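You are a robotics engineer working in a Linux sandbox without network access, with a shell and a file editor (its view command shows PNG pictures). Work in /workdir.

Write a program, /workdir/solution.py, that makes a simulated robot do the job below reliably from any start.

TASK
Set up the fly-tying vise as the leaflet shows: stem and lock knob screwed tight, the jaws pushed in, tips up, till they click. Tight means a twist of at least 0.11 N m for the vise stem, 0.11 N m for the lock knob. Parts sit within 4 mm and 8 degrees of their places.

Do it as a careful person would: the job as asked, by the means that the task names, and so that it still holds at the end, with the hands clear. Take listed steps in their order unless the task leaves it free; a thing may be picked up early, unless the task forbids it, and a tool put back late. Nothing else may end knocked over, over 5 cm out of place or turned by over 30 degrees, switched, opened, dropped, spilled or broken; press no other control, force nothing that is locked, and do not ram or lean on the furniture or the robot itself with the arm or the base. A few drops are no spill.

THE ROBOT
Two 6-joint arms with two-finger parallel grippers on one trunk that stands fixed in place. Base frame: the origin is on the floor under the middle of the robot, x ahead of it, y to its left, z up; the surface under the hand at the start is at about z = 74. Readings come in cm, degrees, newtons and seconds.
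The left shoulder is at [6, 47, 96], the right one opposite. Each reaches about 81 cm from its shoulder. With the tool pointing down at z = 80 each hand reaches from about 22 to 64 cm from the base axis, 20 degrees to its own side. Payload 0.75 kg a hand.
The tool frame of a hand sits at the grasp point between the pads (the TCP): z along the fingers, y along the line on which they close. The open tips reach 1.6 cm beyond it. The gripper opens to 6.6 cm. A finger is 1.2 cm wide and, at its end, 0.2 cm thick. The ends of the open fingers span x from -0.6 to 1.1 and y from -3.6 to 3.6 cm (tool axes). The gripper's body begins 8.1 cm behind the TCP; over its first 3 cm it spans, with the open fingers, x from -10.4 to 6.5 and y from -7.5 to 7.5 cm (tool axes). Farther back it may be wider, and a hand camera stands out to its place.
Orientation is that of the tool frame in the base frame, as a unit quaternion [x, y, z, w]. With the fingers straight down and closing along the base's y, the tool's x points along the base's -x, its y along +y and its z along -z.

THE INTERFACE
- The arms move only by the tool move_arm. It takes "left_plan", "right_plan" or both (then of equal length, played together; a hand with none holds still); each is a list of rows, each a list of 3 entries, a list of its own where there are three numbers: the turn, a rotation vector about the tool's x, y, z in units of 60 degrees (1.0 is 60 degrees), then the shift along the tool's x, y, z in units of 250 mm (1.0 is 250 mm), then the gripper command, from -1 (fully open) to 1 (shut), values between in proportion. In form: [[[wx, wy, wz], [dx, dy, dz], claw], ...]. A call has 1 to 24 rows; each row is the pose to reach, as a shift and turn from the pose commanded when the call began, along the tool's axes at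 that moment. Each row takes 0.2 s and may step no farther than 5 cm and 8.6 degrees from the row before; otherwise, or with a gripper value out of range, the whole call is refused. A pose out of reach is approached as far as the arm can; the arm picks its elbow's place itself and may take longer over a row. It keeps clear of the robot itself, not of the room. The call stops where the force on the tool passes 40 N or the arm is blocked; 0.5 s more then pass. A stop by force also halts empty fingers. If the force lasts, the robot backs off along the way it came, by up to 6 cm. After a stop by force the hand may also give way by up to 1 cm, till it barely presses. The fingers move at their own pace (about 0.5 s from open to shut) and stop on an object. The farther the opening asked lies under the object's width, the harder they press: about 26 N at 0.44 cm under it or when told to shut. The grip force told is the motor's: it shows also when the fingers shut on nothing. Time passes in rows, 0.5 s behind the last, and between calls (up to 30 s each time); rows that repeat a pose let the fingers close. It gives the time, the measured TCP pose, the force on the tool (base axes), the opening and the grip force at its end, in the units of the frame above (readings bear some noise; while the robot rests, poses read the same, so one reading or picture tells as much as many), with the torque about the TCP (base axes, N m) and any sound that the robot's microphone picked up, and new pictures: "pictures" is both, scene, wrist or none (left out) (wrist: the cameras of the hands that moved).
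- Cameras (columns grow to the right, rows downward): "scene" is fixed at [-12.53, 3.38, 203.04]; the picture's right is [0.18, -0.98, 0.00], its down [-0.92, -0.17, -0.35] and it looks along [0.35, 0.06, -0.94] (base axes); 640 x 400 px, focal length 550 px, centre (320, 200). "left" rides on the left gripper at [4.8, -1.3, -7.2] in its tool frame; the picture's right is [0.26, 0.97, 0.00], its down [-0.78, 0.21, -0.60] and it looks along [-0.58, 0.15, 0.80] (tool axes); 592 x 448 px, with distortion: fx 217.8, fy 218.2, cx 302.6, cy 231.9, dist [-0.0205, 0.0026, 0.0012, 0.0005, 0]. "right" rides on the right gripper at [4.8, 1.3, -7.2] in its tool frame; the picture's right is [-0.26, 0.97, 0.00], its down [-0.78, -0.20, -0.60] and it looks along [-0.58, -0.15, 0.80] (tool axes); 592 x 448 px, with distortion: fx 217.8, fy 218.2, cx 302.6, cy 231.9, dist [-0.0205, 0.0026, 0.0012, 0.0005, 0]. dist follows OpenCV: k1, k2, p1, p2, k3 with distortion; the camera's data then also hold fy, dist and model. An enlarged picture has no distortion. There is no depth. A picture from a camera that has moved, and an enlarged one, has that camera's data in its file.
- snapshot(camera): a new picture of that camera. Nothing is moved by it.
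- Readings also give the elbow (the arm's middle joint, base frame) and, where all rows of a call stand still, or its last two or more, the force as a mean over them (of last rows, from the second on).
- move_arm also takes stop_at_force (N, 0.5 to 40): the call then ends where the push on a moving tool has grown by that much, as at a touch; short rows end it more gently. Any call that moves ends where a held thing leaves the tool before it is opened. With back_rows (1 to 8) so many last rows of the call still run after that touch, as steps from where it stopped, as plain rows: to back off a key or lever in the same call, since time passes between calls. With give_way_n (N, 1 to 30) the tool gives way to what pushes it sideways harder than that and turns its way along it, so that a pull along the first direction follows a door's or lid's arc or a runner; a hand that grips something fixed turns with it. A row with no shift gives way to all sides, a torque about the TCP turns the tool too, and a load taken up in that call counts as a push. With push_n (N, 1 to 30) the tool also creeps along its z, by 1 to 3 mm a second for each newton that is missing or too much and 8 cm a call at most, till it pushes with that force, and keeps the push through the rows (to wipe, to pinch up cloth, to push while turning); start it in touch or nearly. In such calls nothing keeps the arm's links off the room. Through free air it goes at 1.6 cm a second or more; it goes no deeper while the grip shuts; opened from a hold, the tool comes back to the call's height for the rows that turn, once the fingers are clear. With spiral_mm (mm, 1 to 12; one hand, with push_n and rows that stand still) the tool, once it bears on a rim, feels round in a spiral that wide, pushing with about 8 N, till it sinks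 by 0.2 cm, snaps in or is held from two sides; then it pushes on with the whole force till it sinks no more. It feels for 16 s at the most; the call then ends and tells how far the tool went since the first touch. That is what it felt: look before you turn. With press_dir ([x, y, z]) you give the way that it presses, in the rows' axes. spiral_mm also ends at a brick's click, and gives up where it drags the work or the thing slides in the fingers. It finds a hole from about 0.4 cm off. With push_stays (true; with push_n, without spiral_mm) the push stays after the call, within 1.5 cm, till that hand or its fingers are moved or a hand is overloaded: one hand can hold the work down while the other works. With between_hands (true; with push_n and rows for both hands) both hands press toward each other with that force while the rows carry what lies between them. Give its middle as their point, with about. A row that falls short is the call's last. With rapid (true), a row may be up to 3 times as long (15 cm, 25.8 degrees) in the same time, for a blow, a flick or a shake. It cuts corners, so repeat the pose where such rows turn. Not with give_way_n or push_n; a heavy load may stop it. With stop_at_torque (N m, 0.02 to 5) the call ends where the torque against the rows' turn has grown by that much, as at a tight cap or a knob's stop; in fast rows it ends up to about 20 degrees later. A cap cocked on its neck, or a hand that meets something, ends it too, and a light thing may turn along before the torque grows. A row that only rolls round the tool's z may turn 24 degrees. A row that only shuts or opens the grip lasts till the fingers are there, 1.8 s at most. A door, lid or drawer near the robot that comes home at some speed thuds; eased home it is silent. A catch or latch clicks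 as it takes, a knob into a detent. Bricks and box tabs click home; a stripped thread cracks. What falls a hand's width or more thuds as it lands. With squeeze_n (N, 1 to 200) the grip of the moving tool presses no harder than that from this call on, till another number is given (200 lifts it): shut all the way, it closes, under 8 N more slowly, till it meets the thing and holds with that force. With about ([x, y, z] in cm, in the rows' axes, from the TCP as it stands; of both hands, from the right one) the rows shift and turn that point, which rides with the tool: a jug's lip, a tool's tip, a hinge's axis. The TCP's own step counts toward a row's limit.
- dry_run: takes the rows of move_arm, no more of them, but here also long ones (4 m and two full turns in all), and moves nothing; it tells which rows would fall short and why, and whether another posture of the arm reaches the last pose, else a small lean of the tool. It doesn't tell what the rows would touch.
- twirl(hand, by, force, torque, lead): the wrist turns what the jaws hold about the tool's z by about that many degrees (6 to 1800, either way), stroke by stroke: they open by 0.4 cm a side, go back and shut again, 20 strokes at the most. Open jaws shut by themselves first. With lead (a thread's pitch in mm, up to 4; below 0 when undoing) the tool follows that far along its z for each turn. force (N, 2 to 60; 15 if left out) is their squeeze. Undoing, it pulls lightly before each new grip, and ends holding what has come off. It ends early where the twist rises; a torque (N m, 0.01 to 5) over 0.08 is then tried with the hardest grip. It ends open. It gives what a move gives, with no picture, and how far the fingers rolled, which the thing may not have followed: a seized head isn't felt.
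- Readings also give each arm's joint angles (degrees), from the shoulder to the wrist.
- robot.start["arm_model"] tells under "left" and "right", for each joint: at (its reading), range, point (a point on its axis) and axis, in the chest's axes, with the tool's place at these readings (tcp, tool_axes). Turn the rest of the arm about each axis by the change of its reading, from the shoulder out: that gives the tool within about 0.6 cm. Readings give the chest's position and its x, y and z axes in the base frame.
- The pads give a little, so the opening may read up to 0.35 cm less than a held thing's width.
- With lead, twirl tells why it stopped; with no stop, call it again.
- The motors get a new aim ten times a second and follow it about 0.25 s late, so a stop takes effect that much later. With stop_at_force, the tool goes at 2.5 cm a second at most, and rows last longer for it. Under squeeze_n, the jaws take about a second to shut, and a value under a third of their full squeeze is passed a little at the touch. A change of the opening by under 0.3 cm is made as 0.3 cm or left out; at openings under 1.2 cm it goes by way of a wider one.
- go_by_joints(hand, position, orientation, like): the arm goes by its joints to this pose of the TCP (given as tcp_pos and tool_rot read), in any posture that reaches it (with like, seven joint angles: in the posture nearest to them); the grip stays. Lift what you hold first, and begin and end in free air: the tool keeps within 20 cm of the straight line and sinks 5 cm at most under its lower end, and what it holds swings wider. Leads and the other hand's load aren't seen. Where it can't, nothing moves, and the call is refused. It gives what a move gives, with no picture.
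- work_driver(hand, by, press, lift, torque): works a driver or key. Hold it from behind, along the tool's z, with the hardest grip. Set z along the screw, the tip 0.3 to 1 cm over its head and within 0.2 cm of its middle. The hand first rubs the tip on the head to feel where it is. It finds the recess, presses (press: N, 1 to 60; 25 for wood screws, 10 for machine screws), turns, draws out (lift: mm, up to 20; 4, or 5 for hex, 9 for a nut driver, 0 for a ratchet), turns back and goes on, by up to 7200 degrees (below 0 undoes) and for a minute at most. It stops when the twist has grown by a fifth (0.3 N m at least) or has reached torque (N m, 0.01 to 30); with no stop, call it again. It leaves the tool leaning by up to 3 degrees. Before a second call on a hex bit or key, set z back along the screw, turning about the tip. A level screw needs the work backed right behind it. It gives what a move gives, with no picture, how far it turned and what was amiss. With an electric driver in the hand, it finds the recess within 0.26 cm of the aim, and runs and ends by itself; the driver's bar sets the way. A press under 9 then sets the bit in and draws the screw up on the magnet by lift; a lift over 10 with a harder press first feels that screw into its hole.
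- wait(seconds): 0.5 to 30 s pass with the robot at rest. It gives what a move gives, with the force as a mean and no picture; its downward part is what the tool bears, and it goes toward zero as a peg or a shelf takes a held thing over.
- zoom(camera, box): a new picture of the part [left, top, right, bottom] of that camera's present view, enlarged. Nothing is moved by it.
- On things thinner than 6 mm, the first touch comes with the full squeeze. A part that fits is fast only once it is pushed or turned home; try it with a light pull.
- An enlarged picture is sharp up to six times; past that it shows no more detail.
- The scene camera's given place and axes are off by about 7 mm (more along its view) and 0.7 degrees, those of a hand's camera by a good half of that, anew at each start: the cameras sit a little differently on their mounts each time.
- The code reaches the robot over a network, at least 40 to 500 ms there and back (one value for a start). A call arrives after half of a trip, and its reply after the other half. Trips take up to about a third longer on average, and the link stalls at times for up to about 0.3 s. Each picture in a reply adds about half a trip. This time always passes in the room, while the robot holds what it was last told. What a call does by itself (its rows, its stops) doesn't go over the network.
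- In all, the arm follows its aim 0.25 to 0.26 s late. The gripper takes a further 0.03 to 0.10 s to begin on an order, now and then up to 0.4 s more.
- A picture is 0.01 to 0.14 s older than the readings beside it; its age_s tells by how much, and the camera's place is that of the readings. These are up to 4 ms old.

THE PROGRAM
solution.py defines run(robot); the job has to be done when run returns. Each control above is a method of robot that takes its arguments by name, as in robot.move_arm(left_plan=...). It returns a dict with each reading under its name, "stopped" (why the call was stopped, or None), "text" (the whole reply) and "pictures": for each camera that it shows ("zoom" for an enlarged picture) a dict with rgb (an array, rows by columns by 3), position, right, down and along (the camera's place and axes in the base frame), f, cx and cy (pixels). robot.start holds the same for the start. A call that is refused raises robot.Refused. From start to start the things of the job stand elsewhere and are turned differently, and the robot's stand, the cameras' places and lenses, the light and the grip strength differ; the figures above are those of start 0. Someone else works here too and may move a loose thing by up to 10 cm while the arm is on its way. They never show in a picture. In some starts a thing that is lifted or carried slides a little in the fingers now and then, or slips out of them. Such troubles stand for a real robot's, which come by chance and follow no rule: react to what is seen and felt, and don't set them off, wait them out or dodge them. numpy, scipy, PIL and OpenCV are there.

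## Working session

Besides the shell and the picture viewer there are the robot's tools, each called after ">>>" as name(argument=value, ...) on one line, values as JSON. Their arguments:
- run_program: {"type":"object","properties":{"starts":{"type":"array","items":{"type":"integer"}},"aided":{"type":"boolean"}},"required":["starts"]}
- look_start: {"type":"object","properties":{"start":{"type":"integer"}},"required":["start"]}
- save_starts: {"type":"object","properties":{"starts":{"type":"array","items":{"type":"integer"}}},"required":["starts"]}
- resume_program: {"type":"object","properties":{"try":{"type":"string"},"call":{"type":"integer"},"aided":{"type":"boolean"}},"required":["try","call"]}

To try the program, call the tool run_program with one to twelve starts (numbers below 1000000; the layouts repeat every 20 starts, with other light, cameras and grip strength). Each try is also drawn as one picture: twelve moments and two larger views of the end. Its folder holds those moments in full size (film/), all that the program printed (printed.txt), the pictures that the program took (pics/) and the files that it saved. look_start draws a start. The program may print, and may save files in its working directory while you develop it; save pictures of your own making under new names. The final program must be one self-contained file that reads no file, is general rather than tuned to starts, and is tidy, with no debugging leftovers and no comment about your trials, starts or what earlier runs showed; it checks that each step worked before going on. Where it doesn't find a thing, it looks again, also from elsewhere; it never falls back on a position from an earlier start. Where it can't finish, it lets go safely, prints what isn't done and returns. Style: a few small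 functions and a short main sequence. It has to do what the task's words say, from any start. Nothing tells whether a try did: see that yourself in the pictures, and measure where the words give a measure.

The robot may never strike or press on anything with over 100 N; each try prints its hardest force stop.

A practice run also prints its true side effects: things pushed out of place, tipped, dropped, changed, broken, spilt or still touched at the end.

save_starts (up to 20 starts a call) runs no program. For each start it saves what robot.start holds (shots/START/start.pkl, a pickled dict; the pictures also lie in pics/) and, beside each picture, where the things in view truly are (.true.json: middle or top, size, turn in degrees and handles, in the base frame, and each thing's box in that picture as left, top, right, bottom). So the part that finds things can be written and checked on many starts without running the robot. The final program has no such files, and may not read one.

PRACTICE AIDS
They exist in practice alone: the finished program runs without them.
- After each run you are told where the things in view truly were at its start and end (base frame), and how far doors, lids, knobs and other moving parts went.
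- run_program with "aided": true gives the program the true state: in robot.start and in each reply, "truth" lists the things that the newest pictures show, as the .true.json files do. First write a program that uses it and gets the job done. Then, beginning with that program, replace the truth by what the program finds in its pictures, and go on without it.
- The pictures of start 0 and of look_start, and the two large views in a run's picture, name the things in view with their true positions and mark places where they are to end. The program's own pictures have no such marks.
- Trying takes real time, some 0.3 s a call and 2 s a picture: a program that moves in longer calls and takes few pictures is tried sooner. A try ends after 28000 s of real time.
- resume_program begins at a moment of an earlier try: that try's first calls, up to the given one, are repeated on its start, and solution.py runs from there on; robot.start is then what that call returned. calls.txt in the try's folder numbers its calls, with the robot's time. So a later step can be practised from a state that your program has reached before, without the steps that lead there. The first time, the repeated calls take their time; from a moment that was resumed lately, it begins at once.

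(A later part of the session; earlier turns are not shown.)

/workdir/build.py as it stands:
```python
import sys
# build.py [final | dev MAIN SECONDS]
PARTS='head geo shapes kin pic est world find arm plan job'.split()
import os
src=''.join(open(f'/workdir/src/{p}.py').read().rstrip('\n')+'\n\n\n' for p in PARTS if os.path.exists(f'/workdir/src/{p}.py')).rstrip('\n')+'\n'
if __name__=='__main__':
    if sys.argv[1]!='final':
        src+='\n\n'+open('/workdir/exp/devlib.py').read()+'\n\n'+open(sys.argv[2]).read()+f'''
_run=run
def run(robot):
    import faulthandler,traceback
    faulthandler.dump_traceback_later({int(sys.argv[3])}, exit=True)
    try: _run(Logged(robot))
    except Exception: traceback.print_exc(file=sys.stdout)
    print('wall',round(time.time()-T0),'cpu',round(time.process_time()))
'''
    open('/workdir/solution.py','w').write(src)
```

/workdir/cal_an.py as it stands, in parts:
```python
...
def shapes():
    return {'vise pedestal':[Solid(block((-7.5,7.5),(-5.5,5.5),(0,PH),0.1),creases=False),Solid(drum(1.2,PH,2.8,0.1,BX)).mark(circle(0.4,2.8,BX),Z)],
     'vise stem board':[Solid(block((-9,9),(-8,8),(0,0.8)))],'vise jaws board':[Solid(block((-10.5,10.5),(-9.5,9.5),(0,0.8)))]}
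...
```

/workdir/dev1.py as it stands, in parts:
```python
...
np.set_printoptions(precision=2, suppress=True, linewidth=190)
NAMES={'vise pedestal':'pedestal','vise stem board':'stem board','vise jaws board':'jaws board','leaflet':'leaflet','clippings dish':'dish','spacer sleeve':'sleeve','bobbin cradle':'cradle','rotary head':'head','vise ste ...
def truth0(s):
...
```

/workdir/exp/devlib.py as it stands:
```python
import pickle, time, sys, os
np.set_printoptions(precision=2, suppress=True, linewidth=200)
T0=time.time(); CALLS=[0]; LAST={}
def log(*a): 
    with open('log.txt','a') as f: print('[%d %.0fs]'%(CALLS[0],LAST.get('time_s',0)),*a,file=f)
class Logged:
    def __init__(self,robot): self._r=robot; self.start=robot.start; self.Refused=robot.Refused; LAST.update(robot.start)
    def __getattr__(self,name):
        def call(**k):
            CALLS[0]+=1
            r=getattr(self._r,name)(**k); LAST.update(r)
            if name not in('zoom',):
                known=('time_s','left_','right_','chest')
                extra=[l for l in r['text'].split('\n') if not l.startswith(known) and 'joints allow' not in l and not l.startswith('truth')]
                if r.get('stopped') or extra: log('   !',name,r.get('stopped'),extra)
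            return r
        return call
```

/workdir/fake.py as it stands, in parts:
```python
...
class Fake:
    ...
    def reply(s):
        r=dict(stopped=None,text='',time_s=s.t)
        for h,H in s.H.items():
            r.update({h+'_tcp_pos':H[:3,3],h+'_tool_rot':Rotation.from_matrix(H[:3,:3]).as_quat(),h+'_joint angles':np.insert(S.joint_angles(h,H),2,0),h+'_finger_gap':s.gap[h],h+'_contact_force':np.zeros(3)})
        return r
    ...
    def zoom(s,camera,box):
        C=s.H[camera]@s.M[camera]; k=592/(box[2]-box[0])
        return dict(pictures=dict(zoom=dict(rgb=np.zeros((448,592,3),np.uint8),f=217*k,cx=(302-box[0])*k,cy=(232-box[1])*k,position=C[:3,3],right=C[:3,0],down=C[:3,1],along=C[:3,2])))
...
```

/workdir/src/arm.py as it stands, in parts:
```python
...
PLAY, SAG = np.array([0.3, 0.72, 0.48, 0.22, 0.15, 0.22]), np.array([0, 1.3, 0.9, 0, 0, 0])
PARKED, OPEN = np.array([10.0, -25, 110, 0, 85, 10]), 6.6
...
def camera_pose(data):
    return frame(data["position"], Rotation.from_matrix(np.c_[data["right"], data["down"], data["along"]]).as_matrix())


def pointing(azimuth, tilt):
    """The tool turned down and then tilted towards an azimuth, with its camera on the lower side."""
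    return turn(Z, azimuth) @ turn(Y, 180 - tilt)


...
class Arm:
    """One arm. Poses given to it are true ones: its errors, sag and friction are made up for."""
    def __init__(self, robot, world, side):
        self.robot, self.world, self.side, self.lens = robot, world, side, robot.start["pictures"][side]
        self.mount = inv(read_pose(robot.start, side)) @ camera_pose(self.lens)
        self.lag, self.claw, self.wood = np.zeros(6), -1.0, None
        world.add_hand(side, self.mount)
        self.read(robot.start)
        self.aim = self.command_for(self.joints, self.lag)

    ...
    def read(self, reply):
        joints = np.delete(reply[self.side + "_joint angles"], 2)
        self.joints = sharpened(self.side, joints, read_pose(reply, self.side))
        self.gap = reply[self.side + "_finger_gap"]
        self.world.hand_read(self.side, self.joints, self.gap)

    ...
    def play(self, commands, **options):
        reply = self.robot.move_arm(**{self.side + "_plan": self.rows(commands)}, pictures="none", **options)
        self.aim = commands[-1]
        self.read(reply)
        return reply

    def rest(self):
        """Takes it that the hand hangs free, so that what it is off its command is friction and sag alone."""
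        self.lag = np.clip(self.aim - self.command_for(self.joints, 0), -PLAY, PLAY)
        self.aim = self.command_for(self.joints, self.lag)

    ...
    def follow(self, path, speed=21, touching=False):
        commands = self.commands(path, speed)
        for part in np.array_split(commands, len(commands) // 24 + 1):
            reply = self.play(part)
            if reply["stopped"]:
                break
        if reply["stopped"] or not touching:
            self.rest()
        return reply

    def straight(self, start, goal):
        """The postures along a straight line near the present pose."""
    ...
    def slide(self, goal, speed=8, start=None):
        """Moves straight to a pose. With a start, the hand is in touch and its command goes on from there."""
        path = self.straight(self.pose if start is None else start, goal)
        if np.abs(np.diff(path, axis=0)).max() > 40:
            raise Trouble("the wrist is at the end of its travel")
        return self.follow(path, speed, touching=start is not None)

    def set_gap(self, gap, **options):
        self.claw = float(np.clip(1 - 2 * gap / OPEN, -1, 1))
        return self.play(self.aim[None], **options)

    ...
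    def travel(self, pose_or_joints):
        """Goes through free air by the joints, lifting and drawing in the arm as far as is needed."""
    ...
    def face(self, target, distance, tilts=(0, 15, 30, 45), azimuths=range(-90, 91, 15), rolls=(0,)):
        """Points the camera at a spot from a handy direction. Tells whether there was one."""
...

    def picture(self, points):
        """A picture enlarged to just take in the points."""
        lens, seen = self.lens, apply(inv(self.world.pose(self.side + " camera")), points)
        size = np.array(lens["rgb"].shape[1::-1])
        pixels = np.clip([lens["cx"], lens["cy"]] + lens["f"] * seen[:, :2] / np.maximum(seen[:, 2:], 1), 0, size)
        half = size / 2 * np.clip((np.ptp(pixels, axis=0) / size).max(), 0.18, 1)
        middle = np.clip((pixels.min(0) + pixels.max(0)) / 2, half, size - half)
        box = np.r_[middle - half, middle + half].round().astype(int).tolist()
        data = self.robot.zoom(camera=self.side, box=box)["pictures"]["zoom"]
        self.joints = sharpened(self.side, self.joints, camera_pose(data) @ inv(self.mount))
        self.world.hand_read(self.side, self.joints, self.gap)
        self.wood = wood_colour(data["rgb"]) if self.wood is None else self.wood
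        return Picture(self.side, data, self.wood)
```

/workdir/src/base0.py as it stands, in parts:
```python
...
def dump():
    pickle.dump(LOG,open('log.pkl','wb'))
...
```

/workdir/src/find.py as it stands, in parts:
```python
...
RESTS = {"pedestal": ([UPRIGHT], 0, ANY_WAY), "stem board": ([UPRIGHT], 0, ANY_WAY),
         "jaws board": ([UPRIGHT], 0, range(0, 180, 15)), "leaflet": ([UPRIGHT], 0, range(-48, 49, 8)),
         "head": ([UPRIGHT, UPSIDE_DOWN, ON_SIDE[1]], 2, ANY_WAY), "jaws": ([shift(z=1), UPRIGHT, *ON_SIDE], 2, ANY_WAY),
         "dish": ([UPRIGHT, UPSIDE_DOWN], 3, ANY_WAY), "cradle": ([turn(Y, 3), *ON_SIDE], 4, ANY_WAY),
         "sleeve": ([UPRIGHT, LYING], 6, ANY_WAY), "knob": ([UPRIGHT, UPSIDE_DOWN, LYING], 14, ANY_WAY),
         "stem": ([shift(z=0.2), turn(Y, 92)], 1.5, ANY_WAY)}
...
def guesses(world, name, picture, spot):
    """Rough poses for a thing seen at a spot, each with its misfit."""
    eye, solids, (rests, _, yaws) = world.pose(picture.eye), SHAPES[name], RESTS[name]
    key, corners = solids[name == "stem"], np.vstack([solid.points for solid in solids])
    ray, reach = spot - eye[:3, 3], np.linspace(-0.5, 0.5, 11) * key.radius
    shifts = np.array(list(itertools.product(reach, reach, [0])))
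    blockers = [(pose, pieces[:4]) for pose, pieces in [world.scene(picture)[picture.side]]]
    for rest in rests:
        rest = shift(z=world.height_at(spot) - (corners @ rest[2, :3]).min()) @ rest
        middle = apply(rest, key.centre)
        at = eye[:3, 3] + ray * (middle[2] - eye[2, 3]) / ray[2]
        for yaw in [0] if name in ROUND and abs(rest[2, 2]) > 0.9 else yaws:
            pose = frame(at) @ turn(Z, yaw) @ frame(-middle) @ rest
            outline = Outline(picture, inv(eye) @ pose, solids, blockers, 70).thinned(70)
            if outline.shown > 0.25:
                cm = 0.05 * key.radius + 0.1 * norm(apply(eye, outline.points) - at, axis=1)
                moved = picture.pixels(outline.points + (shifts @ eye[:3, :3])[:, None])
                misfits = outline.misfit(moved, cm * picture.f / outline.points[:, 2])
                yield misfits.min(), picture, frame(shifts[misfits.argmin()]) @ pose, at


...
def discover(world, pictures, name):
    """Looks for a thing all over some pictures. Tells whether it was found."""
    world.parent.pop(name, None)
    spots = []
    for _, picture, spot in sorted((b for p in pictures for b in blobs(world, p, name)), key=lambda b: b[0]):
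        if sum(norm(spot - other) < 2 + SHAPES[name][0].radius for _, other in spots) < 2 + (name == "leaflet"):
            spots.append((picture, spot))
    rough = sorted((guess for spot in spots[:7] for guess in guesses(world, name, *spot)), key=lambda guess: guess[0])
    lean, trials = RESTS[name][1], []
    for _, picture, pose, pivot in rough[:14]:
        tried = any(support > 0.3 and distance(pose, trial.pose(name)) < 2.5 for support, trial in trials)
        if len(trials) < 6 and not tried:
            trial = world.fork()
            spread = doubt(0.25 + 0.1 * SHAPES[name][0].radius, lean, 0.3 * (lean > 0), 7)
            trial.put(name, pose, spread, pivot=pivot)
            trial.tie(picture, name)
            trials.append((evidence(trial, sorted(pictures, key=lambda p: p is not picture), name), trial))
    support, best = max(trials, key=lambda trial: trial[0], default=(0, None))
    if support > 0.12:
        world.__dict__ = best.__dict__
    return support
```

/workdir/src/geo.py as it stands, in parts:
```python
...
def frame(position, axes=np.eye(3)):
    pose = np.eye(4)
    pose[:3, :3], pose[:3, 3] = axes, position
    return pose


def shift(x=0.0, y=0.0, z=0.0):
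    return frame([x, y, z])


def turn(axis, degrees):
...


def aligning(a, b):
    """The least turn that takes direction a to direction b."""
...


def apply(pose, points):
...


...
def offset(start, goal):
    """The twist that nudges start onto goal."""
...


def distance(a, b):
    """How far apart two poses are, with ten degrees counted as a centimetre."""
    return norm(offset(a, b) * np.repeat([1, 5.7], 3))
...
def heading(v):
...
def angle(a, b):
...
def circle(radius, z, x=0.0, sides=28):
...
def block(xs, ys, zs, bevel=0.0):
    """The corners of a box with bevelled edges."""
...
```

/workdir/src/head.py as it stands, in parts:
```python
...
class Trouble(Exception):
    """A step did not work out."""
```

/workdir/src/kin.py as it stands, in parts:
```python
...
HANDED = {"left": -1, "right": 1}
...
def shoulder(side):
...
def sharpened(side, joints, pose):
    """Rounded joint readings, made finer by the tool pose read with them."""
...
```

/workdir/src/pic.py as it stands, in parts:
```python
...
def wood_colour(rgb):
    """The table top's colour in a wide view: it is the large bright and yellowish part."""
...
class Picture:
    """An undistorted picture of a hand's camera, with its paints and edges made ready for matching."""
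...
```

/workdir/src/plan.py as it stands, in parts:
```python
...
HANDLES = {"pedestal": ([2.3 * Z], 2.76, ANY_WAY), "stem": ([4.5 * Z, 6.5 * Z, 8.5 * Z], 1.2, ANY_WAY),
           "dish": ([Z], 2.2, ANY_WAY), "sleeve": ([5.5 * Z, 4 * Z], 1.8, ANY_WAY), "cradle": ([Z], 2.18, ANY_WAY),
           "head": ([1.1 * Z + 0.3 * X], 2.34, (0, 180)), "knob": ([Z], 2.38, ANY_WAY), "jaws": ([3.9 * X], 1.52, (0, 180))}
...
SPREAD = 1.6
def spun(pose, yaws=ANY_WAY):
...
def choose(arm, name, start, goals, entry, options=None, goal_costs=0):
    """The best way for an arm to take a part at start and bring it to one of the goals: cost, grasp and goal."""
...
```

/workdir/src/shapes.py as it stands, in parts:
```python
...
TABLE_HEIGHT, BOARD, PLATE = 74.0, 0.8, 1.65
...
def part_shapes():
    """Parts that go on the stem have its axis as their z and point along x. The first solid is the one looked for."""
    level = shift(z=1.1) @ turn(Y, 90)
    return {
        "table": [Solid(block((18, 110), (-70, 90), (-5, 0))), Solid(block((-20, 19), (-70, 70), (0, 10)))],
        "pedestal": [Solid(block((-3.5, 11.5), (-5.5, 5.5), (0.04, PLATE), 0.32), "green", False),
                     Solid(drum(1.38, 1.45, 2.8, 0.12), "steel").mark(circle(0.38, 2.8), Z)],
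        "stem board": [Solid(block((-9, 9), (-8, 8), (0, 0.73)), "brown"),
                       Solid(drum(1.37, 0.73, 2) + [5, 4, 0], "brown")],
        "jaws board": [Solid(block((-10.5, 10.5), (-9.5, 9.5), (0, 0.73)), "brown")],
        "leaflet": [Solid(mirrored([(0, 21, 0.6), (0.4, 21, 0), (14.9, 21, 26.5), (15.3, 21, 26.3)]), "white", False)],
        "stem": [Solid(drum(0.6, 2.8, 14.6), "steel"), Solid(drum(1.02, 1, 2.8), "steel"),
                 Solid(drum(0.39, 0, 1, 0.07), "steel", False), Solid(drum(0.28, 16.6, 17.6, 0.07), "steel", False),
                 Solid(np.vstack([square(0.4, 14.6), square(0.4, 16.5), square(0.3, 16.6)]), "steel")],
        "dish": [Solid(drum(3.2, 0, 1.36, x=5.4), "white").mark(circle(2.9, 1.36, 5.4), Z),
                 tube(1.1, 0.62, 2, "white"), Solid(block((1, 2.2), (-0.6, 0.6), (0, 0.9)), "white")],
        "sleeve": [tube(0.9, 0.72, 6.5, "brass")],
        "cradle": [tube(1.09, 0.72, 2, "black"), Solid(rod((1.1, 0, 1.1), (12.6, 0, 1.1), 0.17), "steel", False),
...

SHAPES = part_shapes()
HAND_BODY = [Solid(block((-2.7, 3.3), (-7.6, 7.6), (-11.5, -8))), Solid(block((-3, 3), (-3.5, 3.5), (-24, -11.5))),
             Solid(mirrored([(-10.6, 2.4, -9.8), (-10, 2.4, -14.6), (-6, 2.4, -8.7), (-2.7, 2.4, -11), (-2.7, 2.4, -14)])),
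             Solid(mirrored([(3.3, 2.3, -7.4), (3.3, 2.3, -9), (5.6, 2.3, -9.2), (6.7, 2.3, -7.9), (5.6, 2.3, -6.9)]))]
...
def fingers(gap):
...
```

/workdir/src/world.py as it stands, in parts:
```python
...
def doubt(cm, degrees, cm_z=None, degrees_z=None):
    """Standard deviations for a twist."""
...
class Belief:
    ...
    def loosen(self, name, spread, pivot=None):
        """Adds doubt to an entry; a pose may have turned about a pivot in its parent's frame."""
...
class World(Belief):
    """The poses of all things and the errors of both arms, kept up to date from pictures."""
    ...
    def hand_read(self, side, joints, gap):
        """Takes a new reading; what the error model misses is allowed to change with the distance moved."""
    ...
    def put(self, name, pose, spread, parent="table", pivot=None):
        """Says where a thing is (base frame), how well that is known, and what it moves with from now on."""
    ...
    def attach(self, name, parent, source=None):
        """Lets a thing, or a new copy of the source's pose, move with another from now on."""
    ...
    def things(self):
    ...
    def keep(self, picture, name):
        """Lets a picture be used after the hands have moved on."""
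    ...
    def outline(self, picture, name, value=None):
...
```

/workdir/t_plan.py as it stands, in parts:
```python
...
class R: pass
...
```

```bash
cd /workdir
python3 - <<'E'
p='/workdir/src/arm.py'; s=open(p).read()
s=s.replace('''        self.lag, self.claw, self.wood = np.zeros(6), -1.0, None
''','''        self.lag, self.claw, self.wood, self.other = np.zeros(6), -1.0, None, None
''')
s=s.replace('''            if reply["stopped"]:
                break
        if reply["stopped"] or not touching:
            self.rest()
        return reply
''','''            if reply["stopped"]:
                self.rest()
                raise Trouble(f"the {self.side} arm was stopped: {reply['stopped']}")
        if not touching:
            self.rest()
        return reply
''')
s=s[:s.index('    def picture(self')]+'''    def picture(self, points):
        """A picture enlarged to just take in the points."""
        lens, seen = self.lens, apply(inv(self.world.pose(self.side + " camera")), points)
        size = np.array(lens["rgb"].shape[1::-1])
        pixels = np.clip([lens["cx"], lens["cy"]] + lens["f"] * seen[:, :2] / np.maximum(seen[:, 2:], 1), 0, size)
        half = size / 2 * np.clip((np.ptp(pixels, axis=0) / size).max(), 0.18, 1)
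        middle = np.clip((pixels.min(0) + pixels.max(0)) / 2, half, size - half)
        box = np.r_[middle - half, middle + half].round().astype(int).tolist()
        data = self.robot.zoom(camera=self.side, box=box)["pictures"]["zoom"]
        self.joints = sharpened(self.side, self.joints, camera_pose(data) @ inv(self.mount))
        self.world.hand_read(self.side, self.joints, self.gap)
        first = self.wood is None
        self.wood = wood_colour(data["rgb"]) if first else self.wood
        picture = Picture(self.side, data, self.wood)
        if first:
            self.world.fit(picture, self.side)
        return picture

    def wide_picture(self):
        return self.picture(apply(self.pose, block((-1.5, 6), (-5, 5), (0, 1.6))))

    def look(self, name, *spots):
        """Takes a picture of a thing and some spots and fits all that shows. Gives the thing's misfit."""
        world, margin = self.world, block((-1.5, 1.5), (-1.5, 1.5), (-1.5, 1.5))
        points = np.vstack([apply(world.pose(name), CORNERS[name]), *spots])
        picture = self.picture((points[:, None] + margin).reshape(-1, 3))
        misfit = world.fit(picture, name)
        for other in RESTS:
            if other in world.parent and other not in (name, "leaflet"):
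                world.fit(picture, other, 0.35)
        return misfit
'''
open(p,'w').write(s)
p='/workdir/src/shapes.py'; s=open(p).read()
s=s.replace('''SHAPES = part_shapes()
''','''SHAPES = part_shapes()
CORNERS = {name: np.vstack([solid.points for solid in solids]) for name, solids in SHAPES.items()}
''')
open(p,'w').write(s)
p='/workdir/src/find.py'; s=open(p).read()
s=s.replace('''    key, corners = solids[name == "stem"], np.vstack([solid.points for solid in solids])
    ray, reach = spot - eye[:3, 3], np.linspace(-0.5, 0.5, 11) * key.radius
''','''    key, ray = solids[name == "stem"], spot - eye[:3, 3]
    reach = np.linspace(-0.5, 0.5, 11) * key.radius
''').replace('(corners @ rest','(CORNERS[name] @ rest').replace('''    if support > 0.12:
        world.__dict__ = best.__dict__
    return support
''','''    if support > 0.12:
        world.__dict__ = best.__dict__
    return support > 0.12
''')
open(p,'w').write(s)
E
cat > src/job.py <<'E'
# ---------------------------------------------------------------- handling parts

OUTLOOKS = {"left": [(38, 15), (53, 15), (55, 38), (39, 42)], "right": [(38, -18), (52, -15), (51, 4), (37, 0)]}


def survey(arms, names):
    """Photographs the table from above with both hands, from new places each time, until these things are found."""
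    world = arms[0].world
    for change in (0, 0), (-5, 6), (5, -6):
        pictures = []
        for arm in arms:
            arm.other.travel(PARKED)
            for spot in np.add(OUTLOOKS[arm.side], change):
                if arm.face(np.r_[spot, TABLE_HEIGHT], 36):
                    pictures.append(arm.wide_picture())
                    world.keep(pictures[-1], f"view {len(pictures)}")
        names = [name for name in names if not discover(world, pictures, name)]
        if not names:
            return
    raise Trouble("not found: " + ", ".join(names))


def upright_as(pose, goal):
    """The goal for a round part, turned about its axis so that the part need not turn."""
    return frame(goal[:3, 3]) @ aligning(pose[:3, 2], goal[:3, 2]) @ frame(np.zeros(3), pose[:3, :3])


def approach(arm, name, grasp):
    """Brings the open hand round a part, looking on the way."""
    world = arm.world
    arm.set_gap(HANDLES[name][1] + SPREAD)
    arm.travel(world.pose(name) @ grasp @ shift(z=-7))
    for back in 3, 0:
        misfit = arm.look(name)
        if misfit is None or misfit > 0.45:
            raise Trouble("the " + name + " is not where it was")
        arm.slide(world.pose(name) @ grasp @ shift(z=-back))
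    for _ in range(2):
        if distance(arm.pose, world.pose(name) @ grasp) > 0.2:
            arm.slide(world.pose(name) @ grasp)


def grip(arm, name):
    """Shuts the hand on a part, which then lies squarely between the fingers."""
    world, (points, width, sides) = arm.world, HANDLES[name]
    arm.set_gap(0)
    arm.rest()
    if not width - 0.55 < arm.gap < width + 0.3:
        raise Trouble("the grip on the " + name + " missed")
    pose = inv(arm.pose) @ world.pose(name)
    handle = min(apply(pose, points), key=norm)
    across = pose[:3, :3] @ (pose[1, :3] * ([1, 1, 0] if len(sides) > 2 else Y))
    pose = frame(handle * [1, 0, 1]) @ aligning(across, Y) @ frame(-handle) @ pose
    spread = np.r_[0.15, 0.07, 0.15, np.radians([1.2, 3, 1.2])]
    world.put(name, arm.pose @ pose, spread, arm.side, apply(arm.pose, handle))


def pick(arm, name, grasp):
    approach(arm, name, grasp)
    grip(arm, name)
    arm.slide(shift(z=3) @ arm.pose)
    arm.look(name)


def hand_for(arm, name, goal):
    """The tool pose that brings a held part to a goal."""
    return goal @ inv(arm.world.value[name])


def let_go(arm, name, parent, spread):
    world = arm.world
    world.attach(name, parent)
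    arm.set_gap(HANDLES[name][1] + SPREAD)
    arm.rest()
    world.loosen(name, spread)


def watch(arm, spot):
    """Has the free hand look at a spot from the side."""
    towards = heading(spot - shoulder(arm.side))
    return arm.face(spot, 28, (60, 50, 70, 40), towards + np.arange(-45, 46, 15))
E
cat >> exp/devlib.py <<'E'
NAMES={'vise pedestal':'pedestal','vise stem board':'stem board','vise jaws board':'jaws board','leaflet':'leaflet','clippings dish':'dish','spacer sleeve':'sleeve','bobbin cradle':'cradle','rotary head':'head','vise stem':'stem','lock knob':'knob','vise jaws':'jaws'}
def truth(*names):
    T=LAST.get('truth') or []
    if isinstance(T,dict): T=T.get('things',[])
    return {NAMES.get(t['name']):(t['centre'],t.get('yaw'),t.get('tilt')) for t in T if NAMES.get(t['name']) in names}
def draw(W,pic,k=1.5):
    im=cv2.resize(pic.rgb,None,fx=k,fy=k,interpolation=cv2.INTER_CUBIC)
    for n in W.things():
        if any(s.paint for s in W.shapes[n]):
            for u in W.outline(pic,n).pixels: cv2.circle(im,tuple(int(x) for x in np.round((u+0.5)*k-0.5)),1,(255,0,0),-1)
    return im
_look,_picture,_fit=Arm.look,Arm.picture,World.fit; FITS={}; PIC=[None]
def picture(self,points):
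    PIC[0]=_picture(self,points); return PIC[0]
def fit(self,picture,name,worst=0.45):
    r=_fit(self,picture,name,worst)
    if r is not None: FITS[name]=round(float(r),2)
    return r
def state(W): return dict(W.__dict__,shapes=None)
def look(self,name,*spots):
    FITS.clear(); W=self.world; before=inv(self.pose)@W.pose(name); keep=copy.deepcopy(state(W)); r=_look(self,name,*spots); p=PIC[0]
    log('look',self.side,name,FITS,'moved',offset(before,inv(self.pose)@W.pose(name))*np.repeat([1,57.3],3))
    cv2.imwrite('L%03d_%s_%s.jpg'%(CALLS[0],self.side[0],name),draw(W,p)[...,::-1])
    pickle.dump((keep,state(W),{a.side:a.gap for a in (self,self.other)},self.side,self.wood,dict(rgb=p.rgb,f=p.f,cx=p.centre[0]+.5,cy=p.centre[1]+.5)),open('L%03d.pkl'%CALLS[0],'wb'))
    return r
Arm.look,Arm.picture,World.fit=look,picture,fit
def checkpoint(arms,tag):
    log('CHECKPOINT',tag)
    pickle.dump((CALLS[0],state(arms[0].world),[{k:v for k,v in a.__dict__.items() if k not in('robot','world','other')} for a in arms]),open('ck_%s.pkl'%tag,'wb'))
def restore(robot,path):
    CALLS[0],w,aa=pickle.load(open(path,'rb')); W=World(); W.__dict__.update(w,shapes=dict(SHAPES)); arms=[Arm.__new__(Arm) for _ in aa]
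    for a,d,o in zip(arms,aa,arms[::-1]): a.__dict__.update(d,robot=robot,world=W,other=o); W.hand_read(a.side,a.joints,a.gap)
    return arms
def setup(robot):
    W=World(); arms=[Arm(robot,W,s) for s in HANDED]; arms[0].other,arms[1].other=arms[::-1]
    return arms
def err(a,b): return offset(a,b)*np.repeat([1,57.3],3)
def rel(W,n,p='pedestal'): return err(np.eye(4),inv(W.pose(p))@W.pose(n))
E
cat > exp/stem1.py <<'E'
def run(robot):
    arms=setup(robot); L,R=arms; W=L.world
    survey(arms,list(RESTS)); checkpoint(arms,'survey')
    P=W.pose('pedestal')
    c,g,goal=choose(R,'stem',W.pose('stem'),spun(P@shift(z=2.4)),shift(z=1.5)); log('plan',c,g[:3,3],angle(-g[:3,2],Z))
    pick(R,'stem',g); log('gap',R.gap,'in hand',err(inv(g),W.value['stem']),truth('stem'))
    hover=lambda z:hand_for(R,'stem',upright_as(W.pose('stem'),W.pose('pedestal')@shift(z=z)))
    R.travel(hand_for(R,'stem',shift(z=2.5)@goal))
    boss=apply(W.pose('pedestal'),[[0,0,2.8],[0,0,0]])
    log('watch',watch(L,boss[0]+3*Z))
    for z in (3.6,3.3,3.3,3.2):
        R.look('stem',boss); L.look('stem',boss); log('stem',rel(W,'stem'),truth('stem','pedestal'))
        R.slide(hover(z),5); log('after',rel(W,'stem'))
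    checkpoint(arms,'hover')
    at=R.pose
    for z in (2.8,2.4,2.0,1.6):
        goal=hover(z); r=R.slide(goal,3,at); at=goal
        R.look('stem',boss); L.look('stem',boss); log('cmd',z,'stem',rel(W,'stem'),r['right_contact_force'],truth('stem'))
    checkpoint(arms,'in')
    let_go(R,'stem','pedestal',doubt(.1,1)); robot.wait(seconds=1)
    R.look('stem',boss); L.look('stem',boss); log('stem',rel(W,'stem'),truth('stem'))
    R.slide(R.pose@shift(z=-6))
    R.look('stem',boss); L.look('stem',boss); log('stem',rel(W,'stem'),truth('stem'))
    checkpoint(arms,'free')
E
python3 build.py dev exp/stem1.py 400
```

```text
(no output)
```

>>> run_program(starts=[6,17], aided=true)

```text
start 6: the program ran to its end; ended at 89 s after 61 calls; force stops 0; side effects: none; picture: runs/009_start6/film.png
truly, at the start (base frame, cm): vise pedestal middle [37.7, 10.6, 75.4], turned -14.0 degrees; clippings dish middle [38.5, 37.8, 75.8], turned -104.0 degrees; spacer sleeve middle [42.3, -7.4, 78.0], turned 61.0 degrees; bobbin cradle middle [32.3, 37.6, 77.2], turned -104.0 degrees; rotary head middle [35.9, -11.3, 75.9], turned 75.0 degrees; vise stem middle [43.0, -19.5, 83.8], turned -90.0 degrees; lock knob middle [36.6, -21.1, 75.5], turned 7.0 degrees; vise jaws middle [44.0, 34.0, 77.2], turned 67.0 degrees; vise stem board middle [39.0, -14.5, 75.0], turned -90.0 degrees; leaflet middle [63.3, 4.3, 87.3], turned -90.0 degrees; vise jaws board middle [38.3, 36.0, 74.9], turned -104.0 degrees
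truly, at the end (base frame, cm): vise pedestal middle [37.7, 10.6, 75.4], turned -14.0 degrees; clippings dish middle [38.5, 37.8, 75.8], turned -104.0 degrees; spacer sleeve middle [42.0, -11.2, 75.7], turned -16.0 degrees; bobbin cradle middle [32.3, 37.6, 77.2], turned -104.0 degrees; rotary head middle [35.9, -11.3, 75.9], turned 84.0 degrees; vise stem middle [42.0, -0.4, 76.0], turned -99.0 degrees; lock knob middle [36.6, -21.1, 75.5], turned 7.0 degrees; vise jaws middle [44.0, 34.0, 77.2], turned 67.0 degrees; vise jaws board middle [38.3, 36.0, 74.9], turned -104.0 degrees; leaflet middle [63.3, 4.3, 87.3], turned -90.0 degrees; vise stem board middle [39.0, -14.5, 75.0], turned -90.0 degrees
wall 96 cpu 32

start 17: the program ran to its end; ended at 97 s after 63 calls; force stops 0; side effects: none; picture: runs/009_start17/film.png
truly, at the start (base frame, cm): vise pedestal middle [36.3, 16.0, 75.4], turned -178.0 degrees; clippings dish middle [53.7, 48.2, 75.0], turned 66.0 degrees; spacer sleeve middle [44.9, 4.7, 78.0], turned -106.0 degrees; bobbin cradle middle [34.9, 43.8, 76.9], turned -171.0 degrees; rotary head middle [36.0, 0.1, 75.9], turned 69.0 degrees; vise stem middle [42.7, -8.4, 83.8], turned -93.0 degrees; lock knob middle [37.5, -10.9, 75.5], turned -93.0 degrees; vise jaws middle [44.0, 41.8, 77.2], turned 77.0 degrees; vise stem board middle [38.9, -3.2, 75.0], turned -93.0 degrees; vise jaws board middle [38.0, 42.9, 74.9], turned -95.0 degrees; leaflet middle [66.0, 11.9, 87.3], turned -76.0 degrees
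truly, at the end (base frame, cm): vise pedestal middle [36.2, 15.9, 75.4], turned -178.0 degrees; clippings dish middle [53.7, 48.2, 75.0], turned 66.0 degrees; spacer sleeve middle [44.8, 4.5, 78.0], turned -107.0 degrees; bobbin cradle middle [34.9, 43.8, 76.9], turned -171.0 degrees; rotary head middle [35.9, 0.1, 75.9], turned 79.0 degrees; vise stem middle [32.2, 15.8, 85.1], turned -104.0 degrees; lock knob middle [37.3, -11.0, 75.5], turned -93.0 degrees; vise jaws middle [44.0, 41.8, 77.2], turned 77.0 degrees; vise jaws board middle [38.0, 42.9, 74.9], turned -95.0 degrees; vise stem board middle [38.8, -3.3, 75.0], turned -94.0 degrees; leaflet middle [66.0, 11.9, 87.3], turned -76.0 degrees
wall 98 cpu 33
```

```bash
cd /workdir; cat runs/009_start6/log.txt | cut -c1-330; echo; cat runs/009_start17/log.txt | cut -c1-330; ls runs/009_start6
```

```text
[18 19s] CHECKPOINT survey
[18 19s] plan 0.5987721843454181 [-0.   -0.11  8.33] 57.99999999999999
[22 44s] look right stem {'stem': 0.23, 'pedestal': 0.27, 'stem board': 0.25, 'jaws board': 0.28, 'head': 0.25, 'sleeve': 0.07} moved [ 0.22  0.51 -0.33 -1.89  0.38 -0.31]
[24 46s] look right stem {'stem': 0.16, 'pedestal': 0.27, 'stem board': 0.15, 'jaws board': 0.32, 'head': 0.21, 'sleeve': 0.22} moved [ 0.16 -0.02  0.04  0.19  0.12 -0.29]
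[28 51s] look right stem {'stem': 0.24, 'pedestal': 0.19, 'stem board': 0.11, 'jaws board': 0.21, 'head': 0.27, 'sleeve': 0.17} moved [ 0.08 -0.22  0.1   1.25 -0.45  1.14]
[28 51s] gap 1.03 in hand [ 0.13 -0.22 -0.07  1.42 -0.4   1.04] {'stem': ([43.1, -19.4, 86.6], -89.0, 2)}
[30 59s] watch True
[31 59s] look right stem {'stem': 0.2, 'pedestal': 0.17, 'jaws board': 0.35, 'jaws': 0.34, 'dish': 0.26, 'cradle': 0.34} moved [ 0.01  0.01  0.01  0.08  0.11 -0.12]
[32 59s] look left stem {'stem': 0.25, 'pedestal': 0.1, 'stem board': 0.25, 'head': 0.27, 'knob': 0.11} moved [-0.13  0.28 -0.1  -0.47  0.19 -0.05]
[32 59s] stem [  -0.01   -0.26    5.43   -0.14   -0.63 -164.94] {'pedestal': ([37.7, 10.6, 75.4], -14.0, 0), 'stem': ([41.7, 9.9, 88.2], -88.0, 1)}
[33 62s] after [  -0.27   -0.13    3.77   -0.06   -0.16 -165.1 ]
[34 62s] look right stem {'stem': 0.2, 'pedestal': 0.15, 'jaws board': 0.24, 'jaws': 0.29, 'dish': 0.18} moved [ 0.01  0.    0.    0.1   0.06 -0.08]
[35 62s] look left stem {'stem': 0.28, 'pedestal': 0.11, 'stem board': 0.21, 'head': 0.26, 'sleeve': -0.0, 'knob': 0.03} moved [-0.07  0.03 -0.02  0.01  0.03 -0.09]
[35 62s] stem [  -0.33   -0.03    3.69    0.19   -0.35 -165.1 ] {'pedestal': ([37.7, 10.6, 75.4], -14.0, 0), 'stem': ([42.0, 9.6, 86.5], -88.0, 1)}
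[36 65s] after [  -0.28    0.2     3.12    0.19    0.12 -165.42]
[37 65s] look right stem {'stem': 0.2, 'pedestal': 0.09, 'jaws board': 0.27, 'jaws': 0.28, 'dish': 0.21} moved [-0.    0.    0.    0.01  0.   -0.02]
[38 65s] look left stem {'stem': 0.29, 'pedestal': 0.13, 'stem board': 0.08, 'head': 0.3, 'sleeve': 0.19, 'knob': 0.01} moved [-0.05 -0.01 -0.02 -0.    0.01  0.07]
[38 65s] stem [  -0.33    0.29    3.06    0.23    0.2  -165.4 ] {'pedestal': ([37.7, 10.6, 75.4], -14.0, 0), 'stem': ([41.9, 9.3, 85.9], -88.0, 0)}
[39 68s] after [   0.07    0.08    2.93   -0.14    0.53 -165.15]
[40 68s] look right stem {'stem': 0.25, 'pedestal': 0.02, 'jaws board': 0.2, 'jaws': 0.38, 'dish': 0.18, 'cradle': 0.32} moved [ 0.    0.    0.   -0.04  0.02  0.02]
[41 68s] look left stem {'stem': 0.34, 'pedestal': 0.13, 'stem board': 0.2, 'head': 0.28, 'sleeve': 0.51, 'knob': -0.01} moved [-0.05  0.03 -0.02 -0.02 -0.02 -0.01]
[41 68s] stem [  -0.01    0.19    2.88   -0.01    0.62 -165.13] {'pedestal': ([37.7, 10.6, 75.4], -14.0, 0), 'stem': ([41.6, 9.5, 85.8], -88.0, 0)}
[42 71s] after [   0.23    0.02    3.08    0.13    0.24 -164.81]
[42 71s] CHECKPOINT hover
[44 72s] look right stem {'stem': 0.27, 'pedestal': 0.09, 'jaws board': 0.15, 'jaws': 0.34, 'dish': 0.17, 'cradle': 0.37} moved [ 0.    0.   -0.   -0.07  0.01  0.02]
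[45 72s] look left stem {'stem': 0.29, 'pedestal': 0.08, 'stem board': 0.22, 'head': 0.31, 'knob': 0.03} moved [-0.1   0.05 -0.   -0.02 -0.07 -0.03]
[45 72s] cmd 2.8 stem [   0.02   -0.07    3.33   -0.32   -0.83 -164.76] [-1.6, -1.4, -2.0] {'stem': ([41.6, 9.7, 86.2], -88.0, 1)}
[47 75s] look right stem {'stem': 0.3, 'pedestal': -0.02, 'jaws board': 0.17, 'jaws': 0.34, 'dish': 0.15, 'cradle': 0.29} moved [ 0.    0.   -0.   -0.06  0.    0.03]
[48 75s] look left stem {'stem': 0.31, 'pedestal': 0.08, 'stem board': 0.22, 'head': 0.3, 'sleeve': 0.69, 'knob': 0.02} moved [-0.02  0.01 -0.01 -0.02 -0.01  0.03]
[48 75s] cmd 2.4 stem [   0.12   -0.03    2.74    0.17   -0.67 -164.82] [-2.4, -2.6, -0.5] {'stem': ([41.5, 9.7, 85.7], -88.0, 1)}
[50 78s] look right stem {'stem': 0.32, 'pedestal': 0.05, 'jaws board': 0.16, 'jaws': 0.33, 'dish': 0.16, 'cradle': 0.23} moved [ 0.   -0.    0.   -0.02  0.01  0.  ]
[51 78s] look left stem {'stem': 0.31, 'pedestal': 0.08, 'stem board': 0.24, 'head': 0.3, 'sleeve': 0.5, 'knob': 0.03} moved [-0.02 -0.01 -0.    0.02  0.    0.04]
[51 78s] cmd 2.0 stem [  -0.14   -0.22    2.7    -0.74   -1.33 -164.98] [-1.2, -0.3, -0.2] {'stem': ([41.7, 9.7, 85.6], -88.0, 1)}
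[53 80s] look right stem {'stem': 0.38, 'pedestal': 0.06, 'jaws board': 0.16, 'jaws': 0.32, 'dish': 0.16, 'cradle': 0.29} moved [-0.01 -0.   -0.    0.04 -0.04 -0.03]
[54 80s] look left stem {'stem': 0.3, 'pedestal': 0.07, 'stem board': 0.22, 'head': 0.3, 'sleeve': 0.42, 'knob': 0.07} moved [-0.02 -0.01 -0.    0.01  0.01  0.04]
[54 80s] cmd 1.6 stem [  -0.13   -0.29    2.67   -0.36   -1.51 -165.04] [-0.7, -0.5, 3.7] {'stem': ([41.7, 9.8, 85.6], -88.0, 1)}
[54 80s] CHECKPOINT in
[57 85s] look right stem {'stem': 0.92, 'pedestal': 0.28, 'jaws board': 0.15, 'jaws': 0.38, 'dish': 0.2, 'cradle': -0.03} moved [ 0.16 -0.01  0.05 -0.03  0.15 -0.07]
[58 85s] look left stem {'stem': 0.65, 'pedestal': 0.1, 'stem board': 0.26, 'head': 0.3, 'sleeve': 0.85, 'knob': -0.06} moved [-0.02  0.   -0.    0.01  0.01  0.05]
[58 85s] stem [  -0.13   -0.29    2.66   -0.35   -1.53 -165.02] {'stem': ([40.6, 6.5, 84.6], -106.0, 23)}
[60 88s] look right stem {'stem': 0.92, 'pedestal': -0.04, 'jaws board': 0.18, 'jaws': 0.29, 'dish': 0.06, 'cradle': 0.17} moved [ 0.22  0.09  0.07 -0.06  0.02 -0.13]
[61 88s] look left stem {'stem': 0.76, 'pedestal': 0.15, 'stem board': 0.23, 'head': 0.27, 'sleeve': 1.17, 'knob': -0.05} moved [-0.02 -0.01  0.01  0.01  0.02  0.05]
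[61 88s] stem [  -0.13   -0.3     2.66   -0.34   -1.53 -165.01] {'stem': ([42.0, -0.4, 76.0], -99.0, 96)}
[61 88s] CHECKPOINT free

[19 24s] CHECKPOINT survey
[19 24s] plan 0.7214199924173463 [-0.04  0.14  8.63] 42.00000000000001
[22 48s] look right stem {'stem': 0.3, 'pedestal': 0.36, 'stem board': 0.11, 'jaws board': 0.18, 'head': 0.39, 'jaws': 0.68, 'cradle': 0.37, 'sleeve': 0.07, 'knob': 0.15} moved [-0.4  -0.11 -0.08 -1.   -0.5  -0.48]
[24 50s] look right stem {'stem': 0.26, 'pedestal': 0.4, 'stem board': 0.11, 'jaws board': 0.36, 'head': 0.43, 'jaws': 0.71, 'cradle': 0.5, 'sleeve': 0.08, 'knob': -0.02} moved [ 0.02 -0.11 -0.02 -0.58  0.19 -0.68]
[30 57s] look right stem {'stem': 0.26, 'pedestal': 0.32, 'stem board': 0.08, 'head': 0.31, 'sleeve': -0.11} moved [ 0.01 -0.16 -0.09  1.69  0.24  0.14]
[30 57s] gap 1.1 in hand [-0.36 -0.16 -0.02  1.72  0.01  0.17] {'stem': ([42.3, -8.7, 86.4], -92.0, 0)}
[32 65s] watch True
[33 65s] look right stem {'stem': 0.26, 'pedestal': -0.08, 'jaws board': 0.32, 'jaws': 0.6, 'dish': 0.19} moved [ 0.   -0.    0.04  0.15 -0.28  0.14]
[34 65s] look left stem {'stem': 0.29, 'pedestal': -0.01, 'stem board': 0.35, 'head': 0.25, 'sleeve': -0.05, 'knob': 0.09} moved [-0.36  0.29 -0.1   0.14 -0.7   0.26]
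[34 65s] stem [ -0.48   0.44   5.53   0.68  -0.21 -15.45] {'pedestal': ([36.3, 16.0, 75.4], -178.0, 0), 'stem': ([31.7, 16.2, 88.4], -104.0, 1)}
[35 68s] after [  0.2    0.1    3.84   0.32   0.27 -15.74]
[36 68s] look right stem {'stem': 0.27, 'pedestal': -0.02, 'jaws board': 0.34, 'dish': 0.27} moved [-0.   -0.    0.01  0.13 -0.04  0.15]
[37 68s] look left stem {'stem': 0.29, 'pedestal': 0.08, 'stem board': 0.31, 'head': 0.26, 'sleeve': -0.08, 'knob': 0.02} moved [-0.08  0.03 -0.01 -0.02 -0.18  0.08]
[37 68s] stem [  0.12  -0.01   3.86   0.08   0.28 -15.78] {'pedestal': ([36.3, 16.0, 75.4], -178.0, 0), 'stem': ([32.4, 15.8, 86.7], -104.0, 0)}
[38 71s] after [  0.47   0.13   3.61   0.55  -0.32 -16.13]
[39 71s] look right stem {'stem': 0.3, 'pedestal': -0.02, 'jaws board': 0.37, 'dish': 0.36} moved [ 0.    0.    0.01  0.12 -0.03  0.15]
[40 71s] look left stem {'stem': 0.31, 'pedestal': 0.1, 'stem board': 0.31, 'head': 0.27, 'sleeve': -0.04, 'knob': -0.01} moved [-0.03  0.01 -0.01 -0.06 -0.01  0.11]
[40 71s] stem [  0.41   0.08   3.62   0.37  -0.3  -16.2 ] {'pedestal': ([36.3, 16.0, 75.4], -178.0, 0), 'stem': ([32.6, 15.8, 86.4], -104.0, 1)}
[41 74s] after [  0.15   0.22   3.5    0.44   0.14 -16.36]
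[42 74s] look right stem {'stem': 0.26, 'pedestal': -0.02, 'jaws board': 0.35, 'dish': 0.37} moved [ 0.    0.   -0.    0.09  0.01  0.12]
[43 74s] look left stem {'stem': 0.31, 'pedestal': 0.1, 'stem board': 0.25, 'head': 0.24, 'sleeve': -0.1, 'knob': -0.06} moved [-0.04  0.01  0.01  0.01 -0.03  0.02]
[43 74s] stem [  0.03   0.09   3.46   0.2    0.3  -16.38] {'pedestal': ([36.3, 16.0, 75.4], -178.0, 0), 'stem': ([32.3, 15.9, 86.3], -104.0, 1)}
[44 77s] after [ -0.1   -0.11   2.71  -0.18   0.29 -16.74]
[44 77s] CHECKPOINT hover
[46 78s] look right stem {'stem': 0.38, 'pedestal': -0.03, 'jaws board': 0.36, 'dish': 0.49} moved [ 0.01  0.   -0.01 -0.2   0.08 -0.18]
[47 78s] look left stem {'stem': 0.38, 'pedestal': 0.12, 'stem board': 0.3, 'head': 0.29, 'sleeve': -0.06, 'knob': -0.07} moved [-0.07 -0.    0.01  0.09 -0.06  0.04]
[47 78s] cmd 2.8 stem [ -0.13  -0.16   2.88  -0.65  -0.04 -16.05] [-0.8, -3.1, -0.5] {'stem': ([32.1, 15.8, 85.7], -104.0, 0)}
[49 82s] look right stem {'stem': 0.33, 'pedestal': -0.03, 'jaws board': 0.31, 'dish': 0.51} moved [ 0.01  0.   -0.01 -0.13  0.08 -0.12]
[50 82s] look left stem {'stem': 0.44, 'pedestal': 0.25, 'stem board': 0.27, 'head': 0.25, 'sleeve': -0.08, 'knob': -0.0} moved [ 0.01 -0.   -0.01 -0.05  0.06  0.07]
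[50 82s] cmd 2.4 stem [  0.05   0.07   2.25   0.22  -0.29 -15.95] [1.1, 5.2, 0.6] {'stem': ([32.2, 15.8, 85.1], -104.0, 0)}
[52 84s] look right stem {'stem': 0.35, 'pedestal': -0.06, 'jaws board': 0.32, 'dish': 0.44} moved [ 0.    0.   -0.   -0.04  0.05 -0.03]
[53 84s] look left stem {'stem': 0.41, 'pedestal': 0.18, 'stem board': 0.26, 'head': 0.31, 'sleeve': -0.04, 'knob': -0.03} moved [-0.01 -0.01  0.01  0.02  0.03 -0.01]
[53 84s] cmd 2.0 stem [  0.05   0.12   2.24   0.41  -0.21 -16.03] [1.2, 2.3, 6.0] {'stem': ([32.2, 15.8, 85.1], -104.0, 0)}
[55 88s] look right stem {'stem': 0.37, 'pedestal': -0.08, 'jaws board': 0.32, 'dish': 0.46} moved [ 0.    0.   -0.    0.01  0.03  0.04]
[56 88s] look left stem {'stem': 0.38, 'pedestal': 0.17, 'stem board': 0.29, 'head': 0.32, 'sleeve': -0.04, 'knob': -0.03} moved [-0.   -0.01 -0.    0.02  0.02 -0.02]
[56 88s] cmd 1.6 stem [  0.05   0.13   2.23   0.47  -0.18 -16.19] [-1.2, 0.9, 6.4] {'stem': ([32.2, 15.8, 85.1], -104.0, 0)}
[56 88s] CHECKPOINT in
[59 92s] look right stem {'stem': 0.24, 'pedestal': -0.0, 'jaws board': 0.39, 'cradle': 0.32} moved [-0.03 -0.05  0.09  0.14  0.09  0.31]
[60 92s] look left stem {'stem': 0.36, 'pedestal': 0.16, 'stem board': 0.26, 'head': 0.3, 'sleeve': -0.04, 'knob': -0.06} moved [-0.04 -0.03  0.02 -0.11 -0.09 -0.05]
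[60 92s] stem [  0.     0.11   2.19   0.1   -0.03 -16.27] {'stem': ([32.2, 15.8, 85.1], -104.0, 0)}
[62 96s] look right stem {'stem': 0.27, 'pedestal': 0.06, 'jaws board': 0.42, 'cradle': 0.3} moved [-0.14 -0.16  0.04  0.18 -0.09  0.05]
[63 96s] look left stem {'stem': 0.32, 'pedestal': 0.13, 'stem board': 0.26, 'head': 0.33, 'sleeve': -0.07, 'knob': -0.08} moved [-0.02 -0.02  0.01 -0.16 -0.   -0.11]
[63 96s] stem [ -0.     0.09   2.2    0.04   0.02 -16.42] {'stem': ([32.2, 15.8, 85.1], -104.0, 0)}
[63 96s] CHECKPOINT free
L022.pkl
L022_r_stem.jpg
L024.pkl
L024_r_stem.jpg
L028.pkl
L028_r_stem.jpg
L031.pkl
L031_r_stem.jpg
L032.pkl
L032_l_stem.jpg
L034.pkl
L034_r_stem.jpg
L035.pkl
L035_l_stem.jpg
L037.pkl
L037_r_stem.jpg
L038.pkl
L038_l_stem.jpg
L040.pkl
L040_r_stem.jpg
L041.pkl
L041_l_stem.jpg
L044.pkl
L044_r_stem.jpg
L045.pkl
L045_l_stem.jpg
L047.pkl
L047_r_stem.jpg
L048.pkl
L048_l_stem.jpg
L050.pkl
L050_r_stem.jpg
L051.pkl
L051_l_stem.jpg
L053.pkl
L053_r_stem.jpg
L054.pkl
L054_l_stem.jpg
L057.pkl
L057_r_stem.jpg
L058.pkl
L058_l_stem.jpg
L060.pkl
L060_r_stem.jpg
L061.pkl
L061_l_stem.jpg
calls.txt
ck_free.pkl
ck_hover.pkl
ck_in.pkl
ck_survey.pkl
film
film.png
log.txt
pics
printed.txt
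solution.py
```

```bash
cd /workdir
cat > exp/fine.py <<'E'
def run(robot):
    arms=setup(robot); L,R=arms; W=L.world; data=[]
    rng=np.random.default_rng(1)
    for a,pose in ((R,frame([40,8,102])@pointing(58,55)),(L,frame([40,12,102])@pointing(-45,10))):
        a.other.travel(PARKED); a.travel(pose); base=a.aim.copy(); log(a.joints)
        def go(cmds,tag):
            c0=a.aim.copy(); q0=a.joints.copy(); r=a.play(np.array(cmds)); data.append((a.side,tag,c0,q0,np.array(cmds),a.joints.copy(),r['time_s']))
        # staircase
        for sgn,n in ((1,8),(-1,16),(1,12)):
            for k in range(n): go([a.aim+sgn*0.3*PLAY],'stair')
        for k in range(8):
            c=base+rng.normal(size=6)*0.3
            amp=np.linspace(1.7,0.6,12)*np.resize([1,-1],12)
            go([c+s*PLAY for s in amp]+[c],'dither1')
        for k in range(8):
            c=base+rng.normal(size=6)*0.3
            amp=np.repeat(np.linspace(1.6,0.6,10)*np.resize([1,-1],10),2)
            go([c+s*PLAY for s in amp]+[c],'dither2')
        for k in range(10):
            c=base+rng.choice([-1,1],6)*(PLAY+0.2)+rng.normal(size=6)*0.15
            s=np.linspace(0,1,9)[1:]; s=1-(1-s)**2
            go([a.aim+(c-a.aim)*x for x in s],'slow')
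    pickle.dump(data,open('fine.pkl','wb'))
E
python3 build.py dev exp/fine.py 500; timeout 60 python3 fake.py 6 | tail -3
```

```text
[127 251s]    ! move_arm None ['']
[128 253s]    ! move_arm None ['']
```

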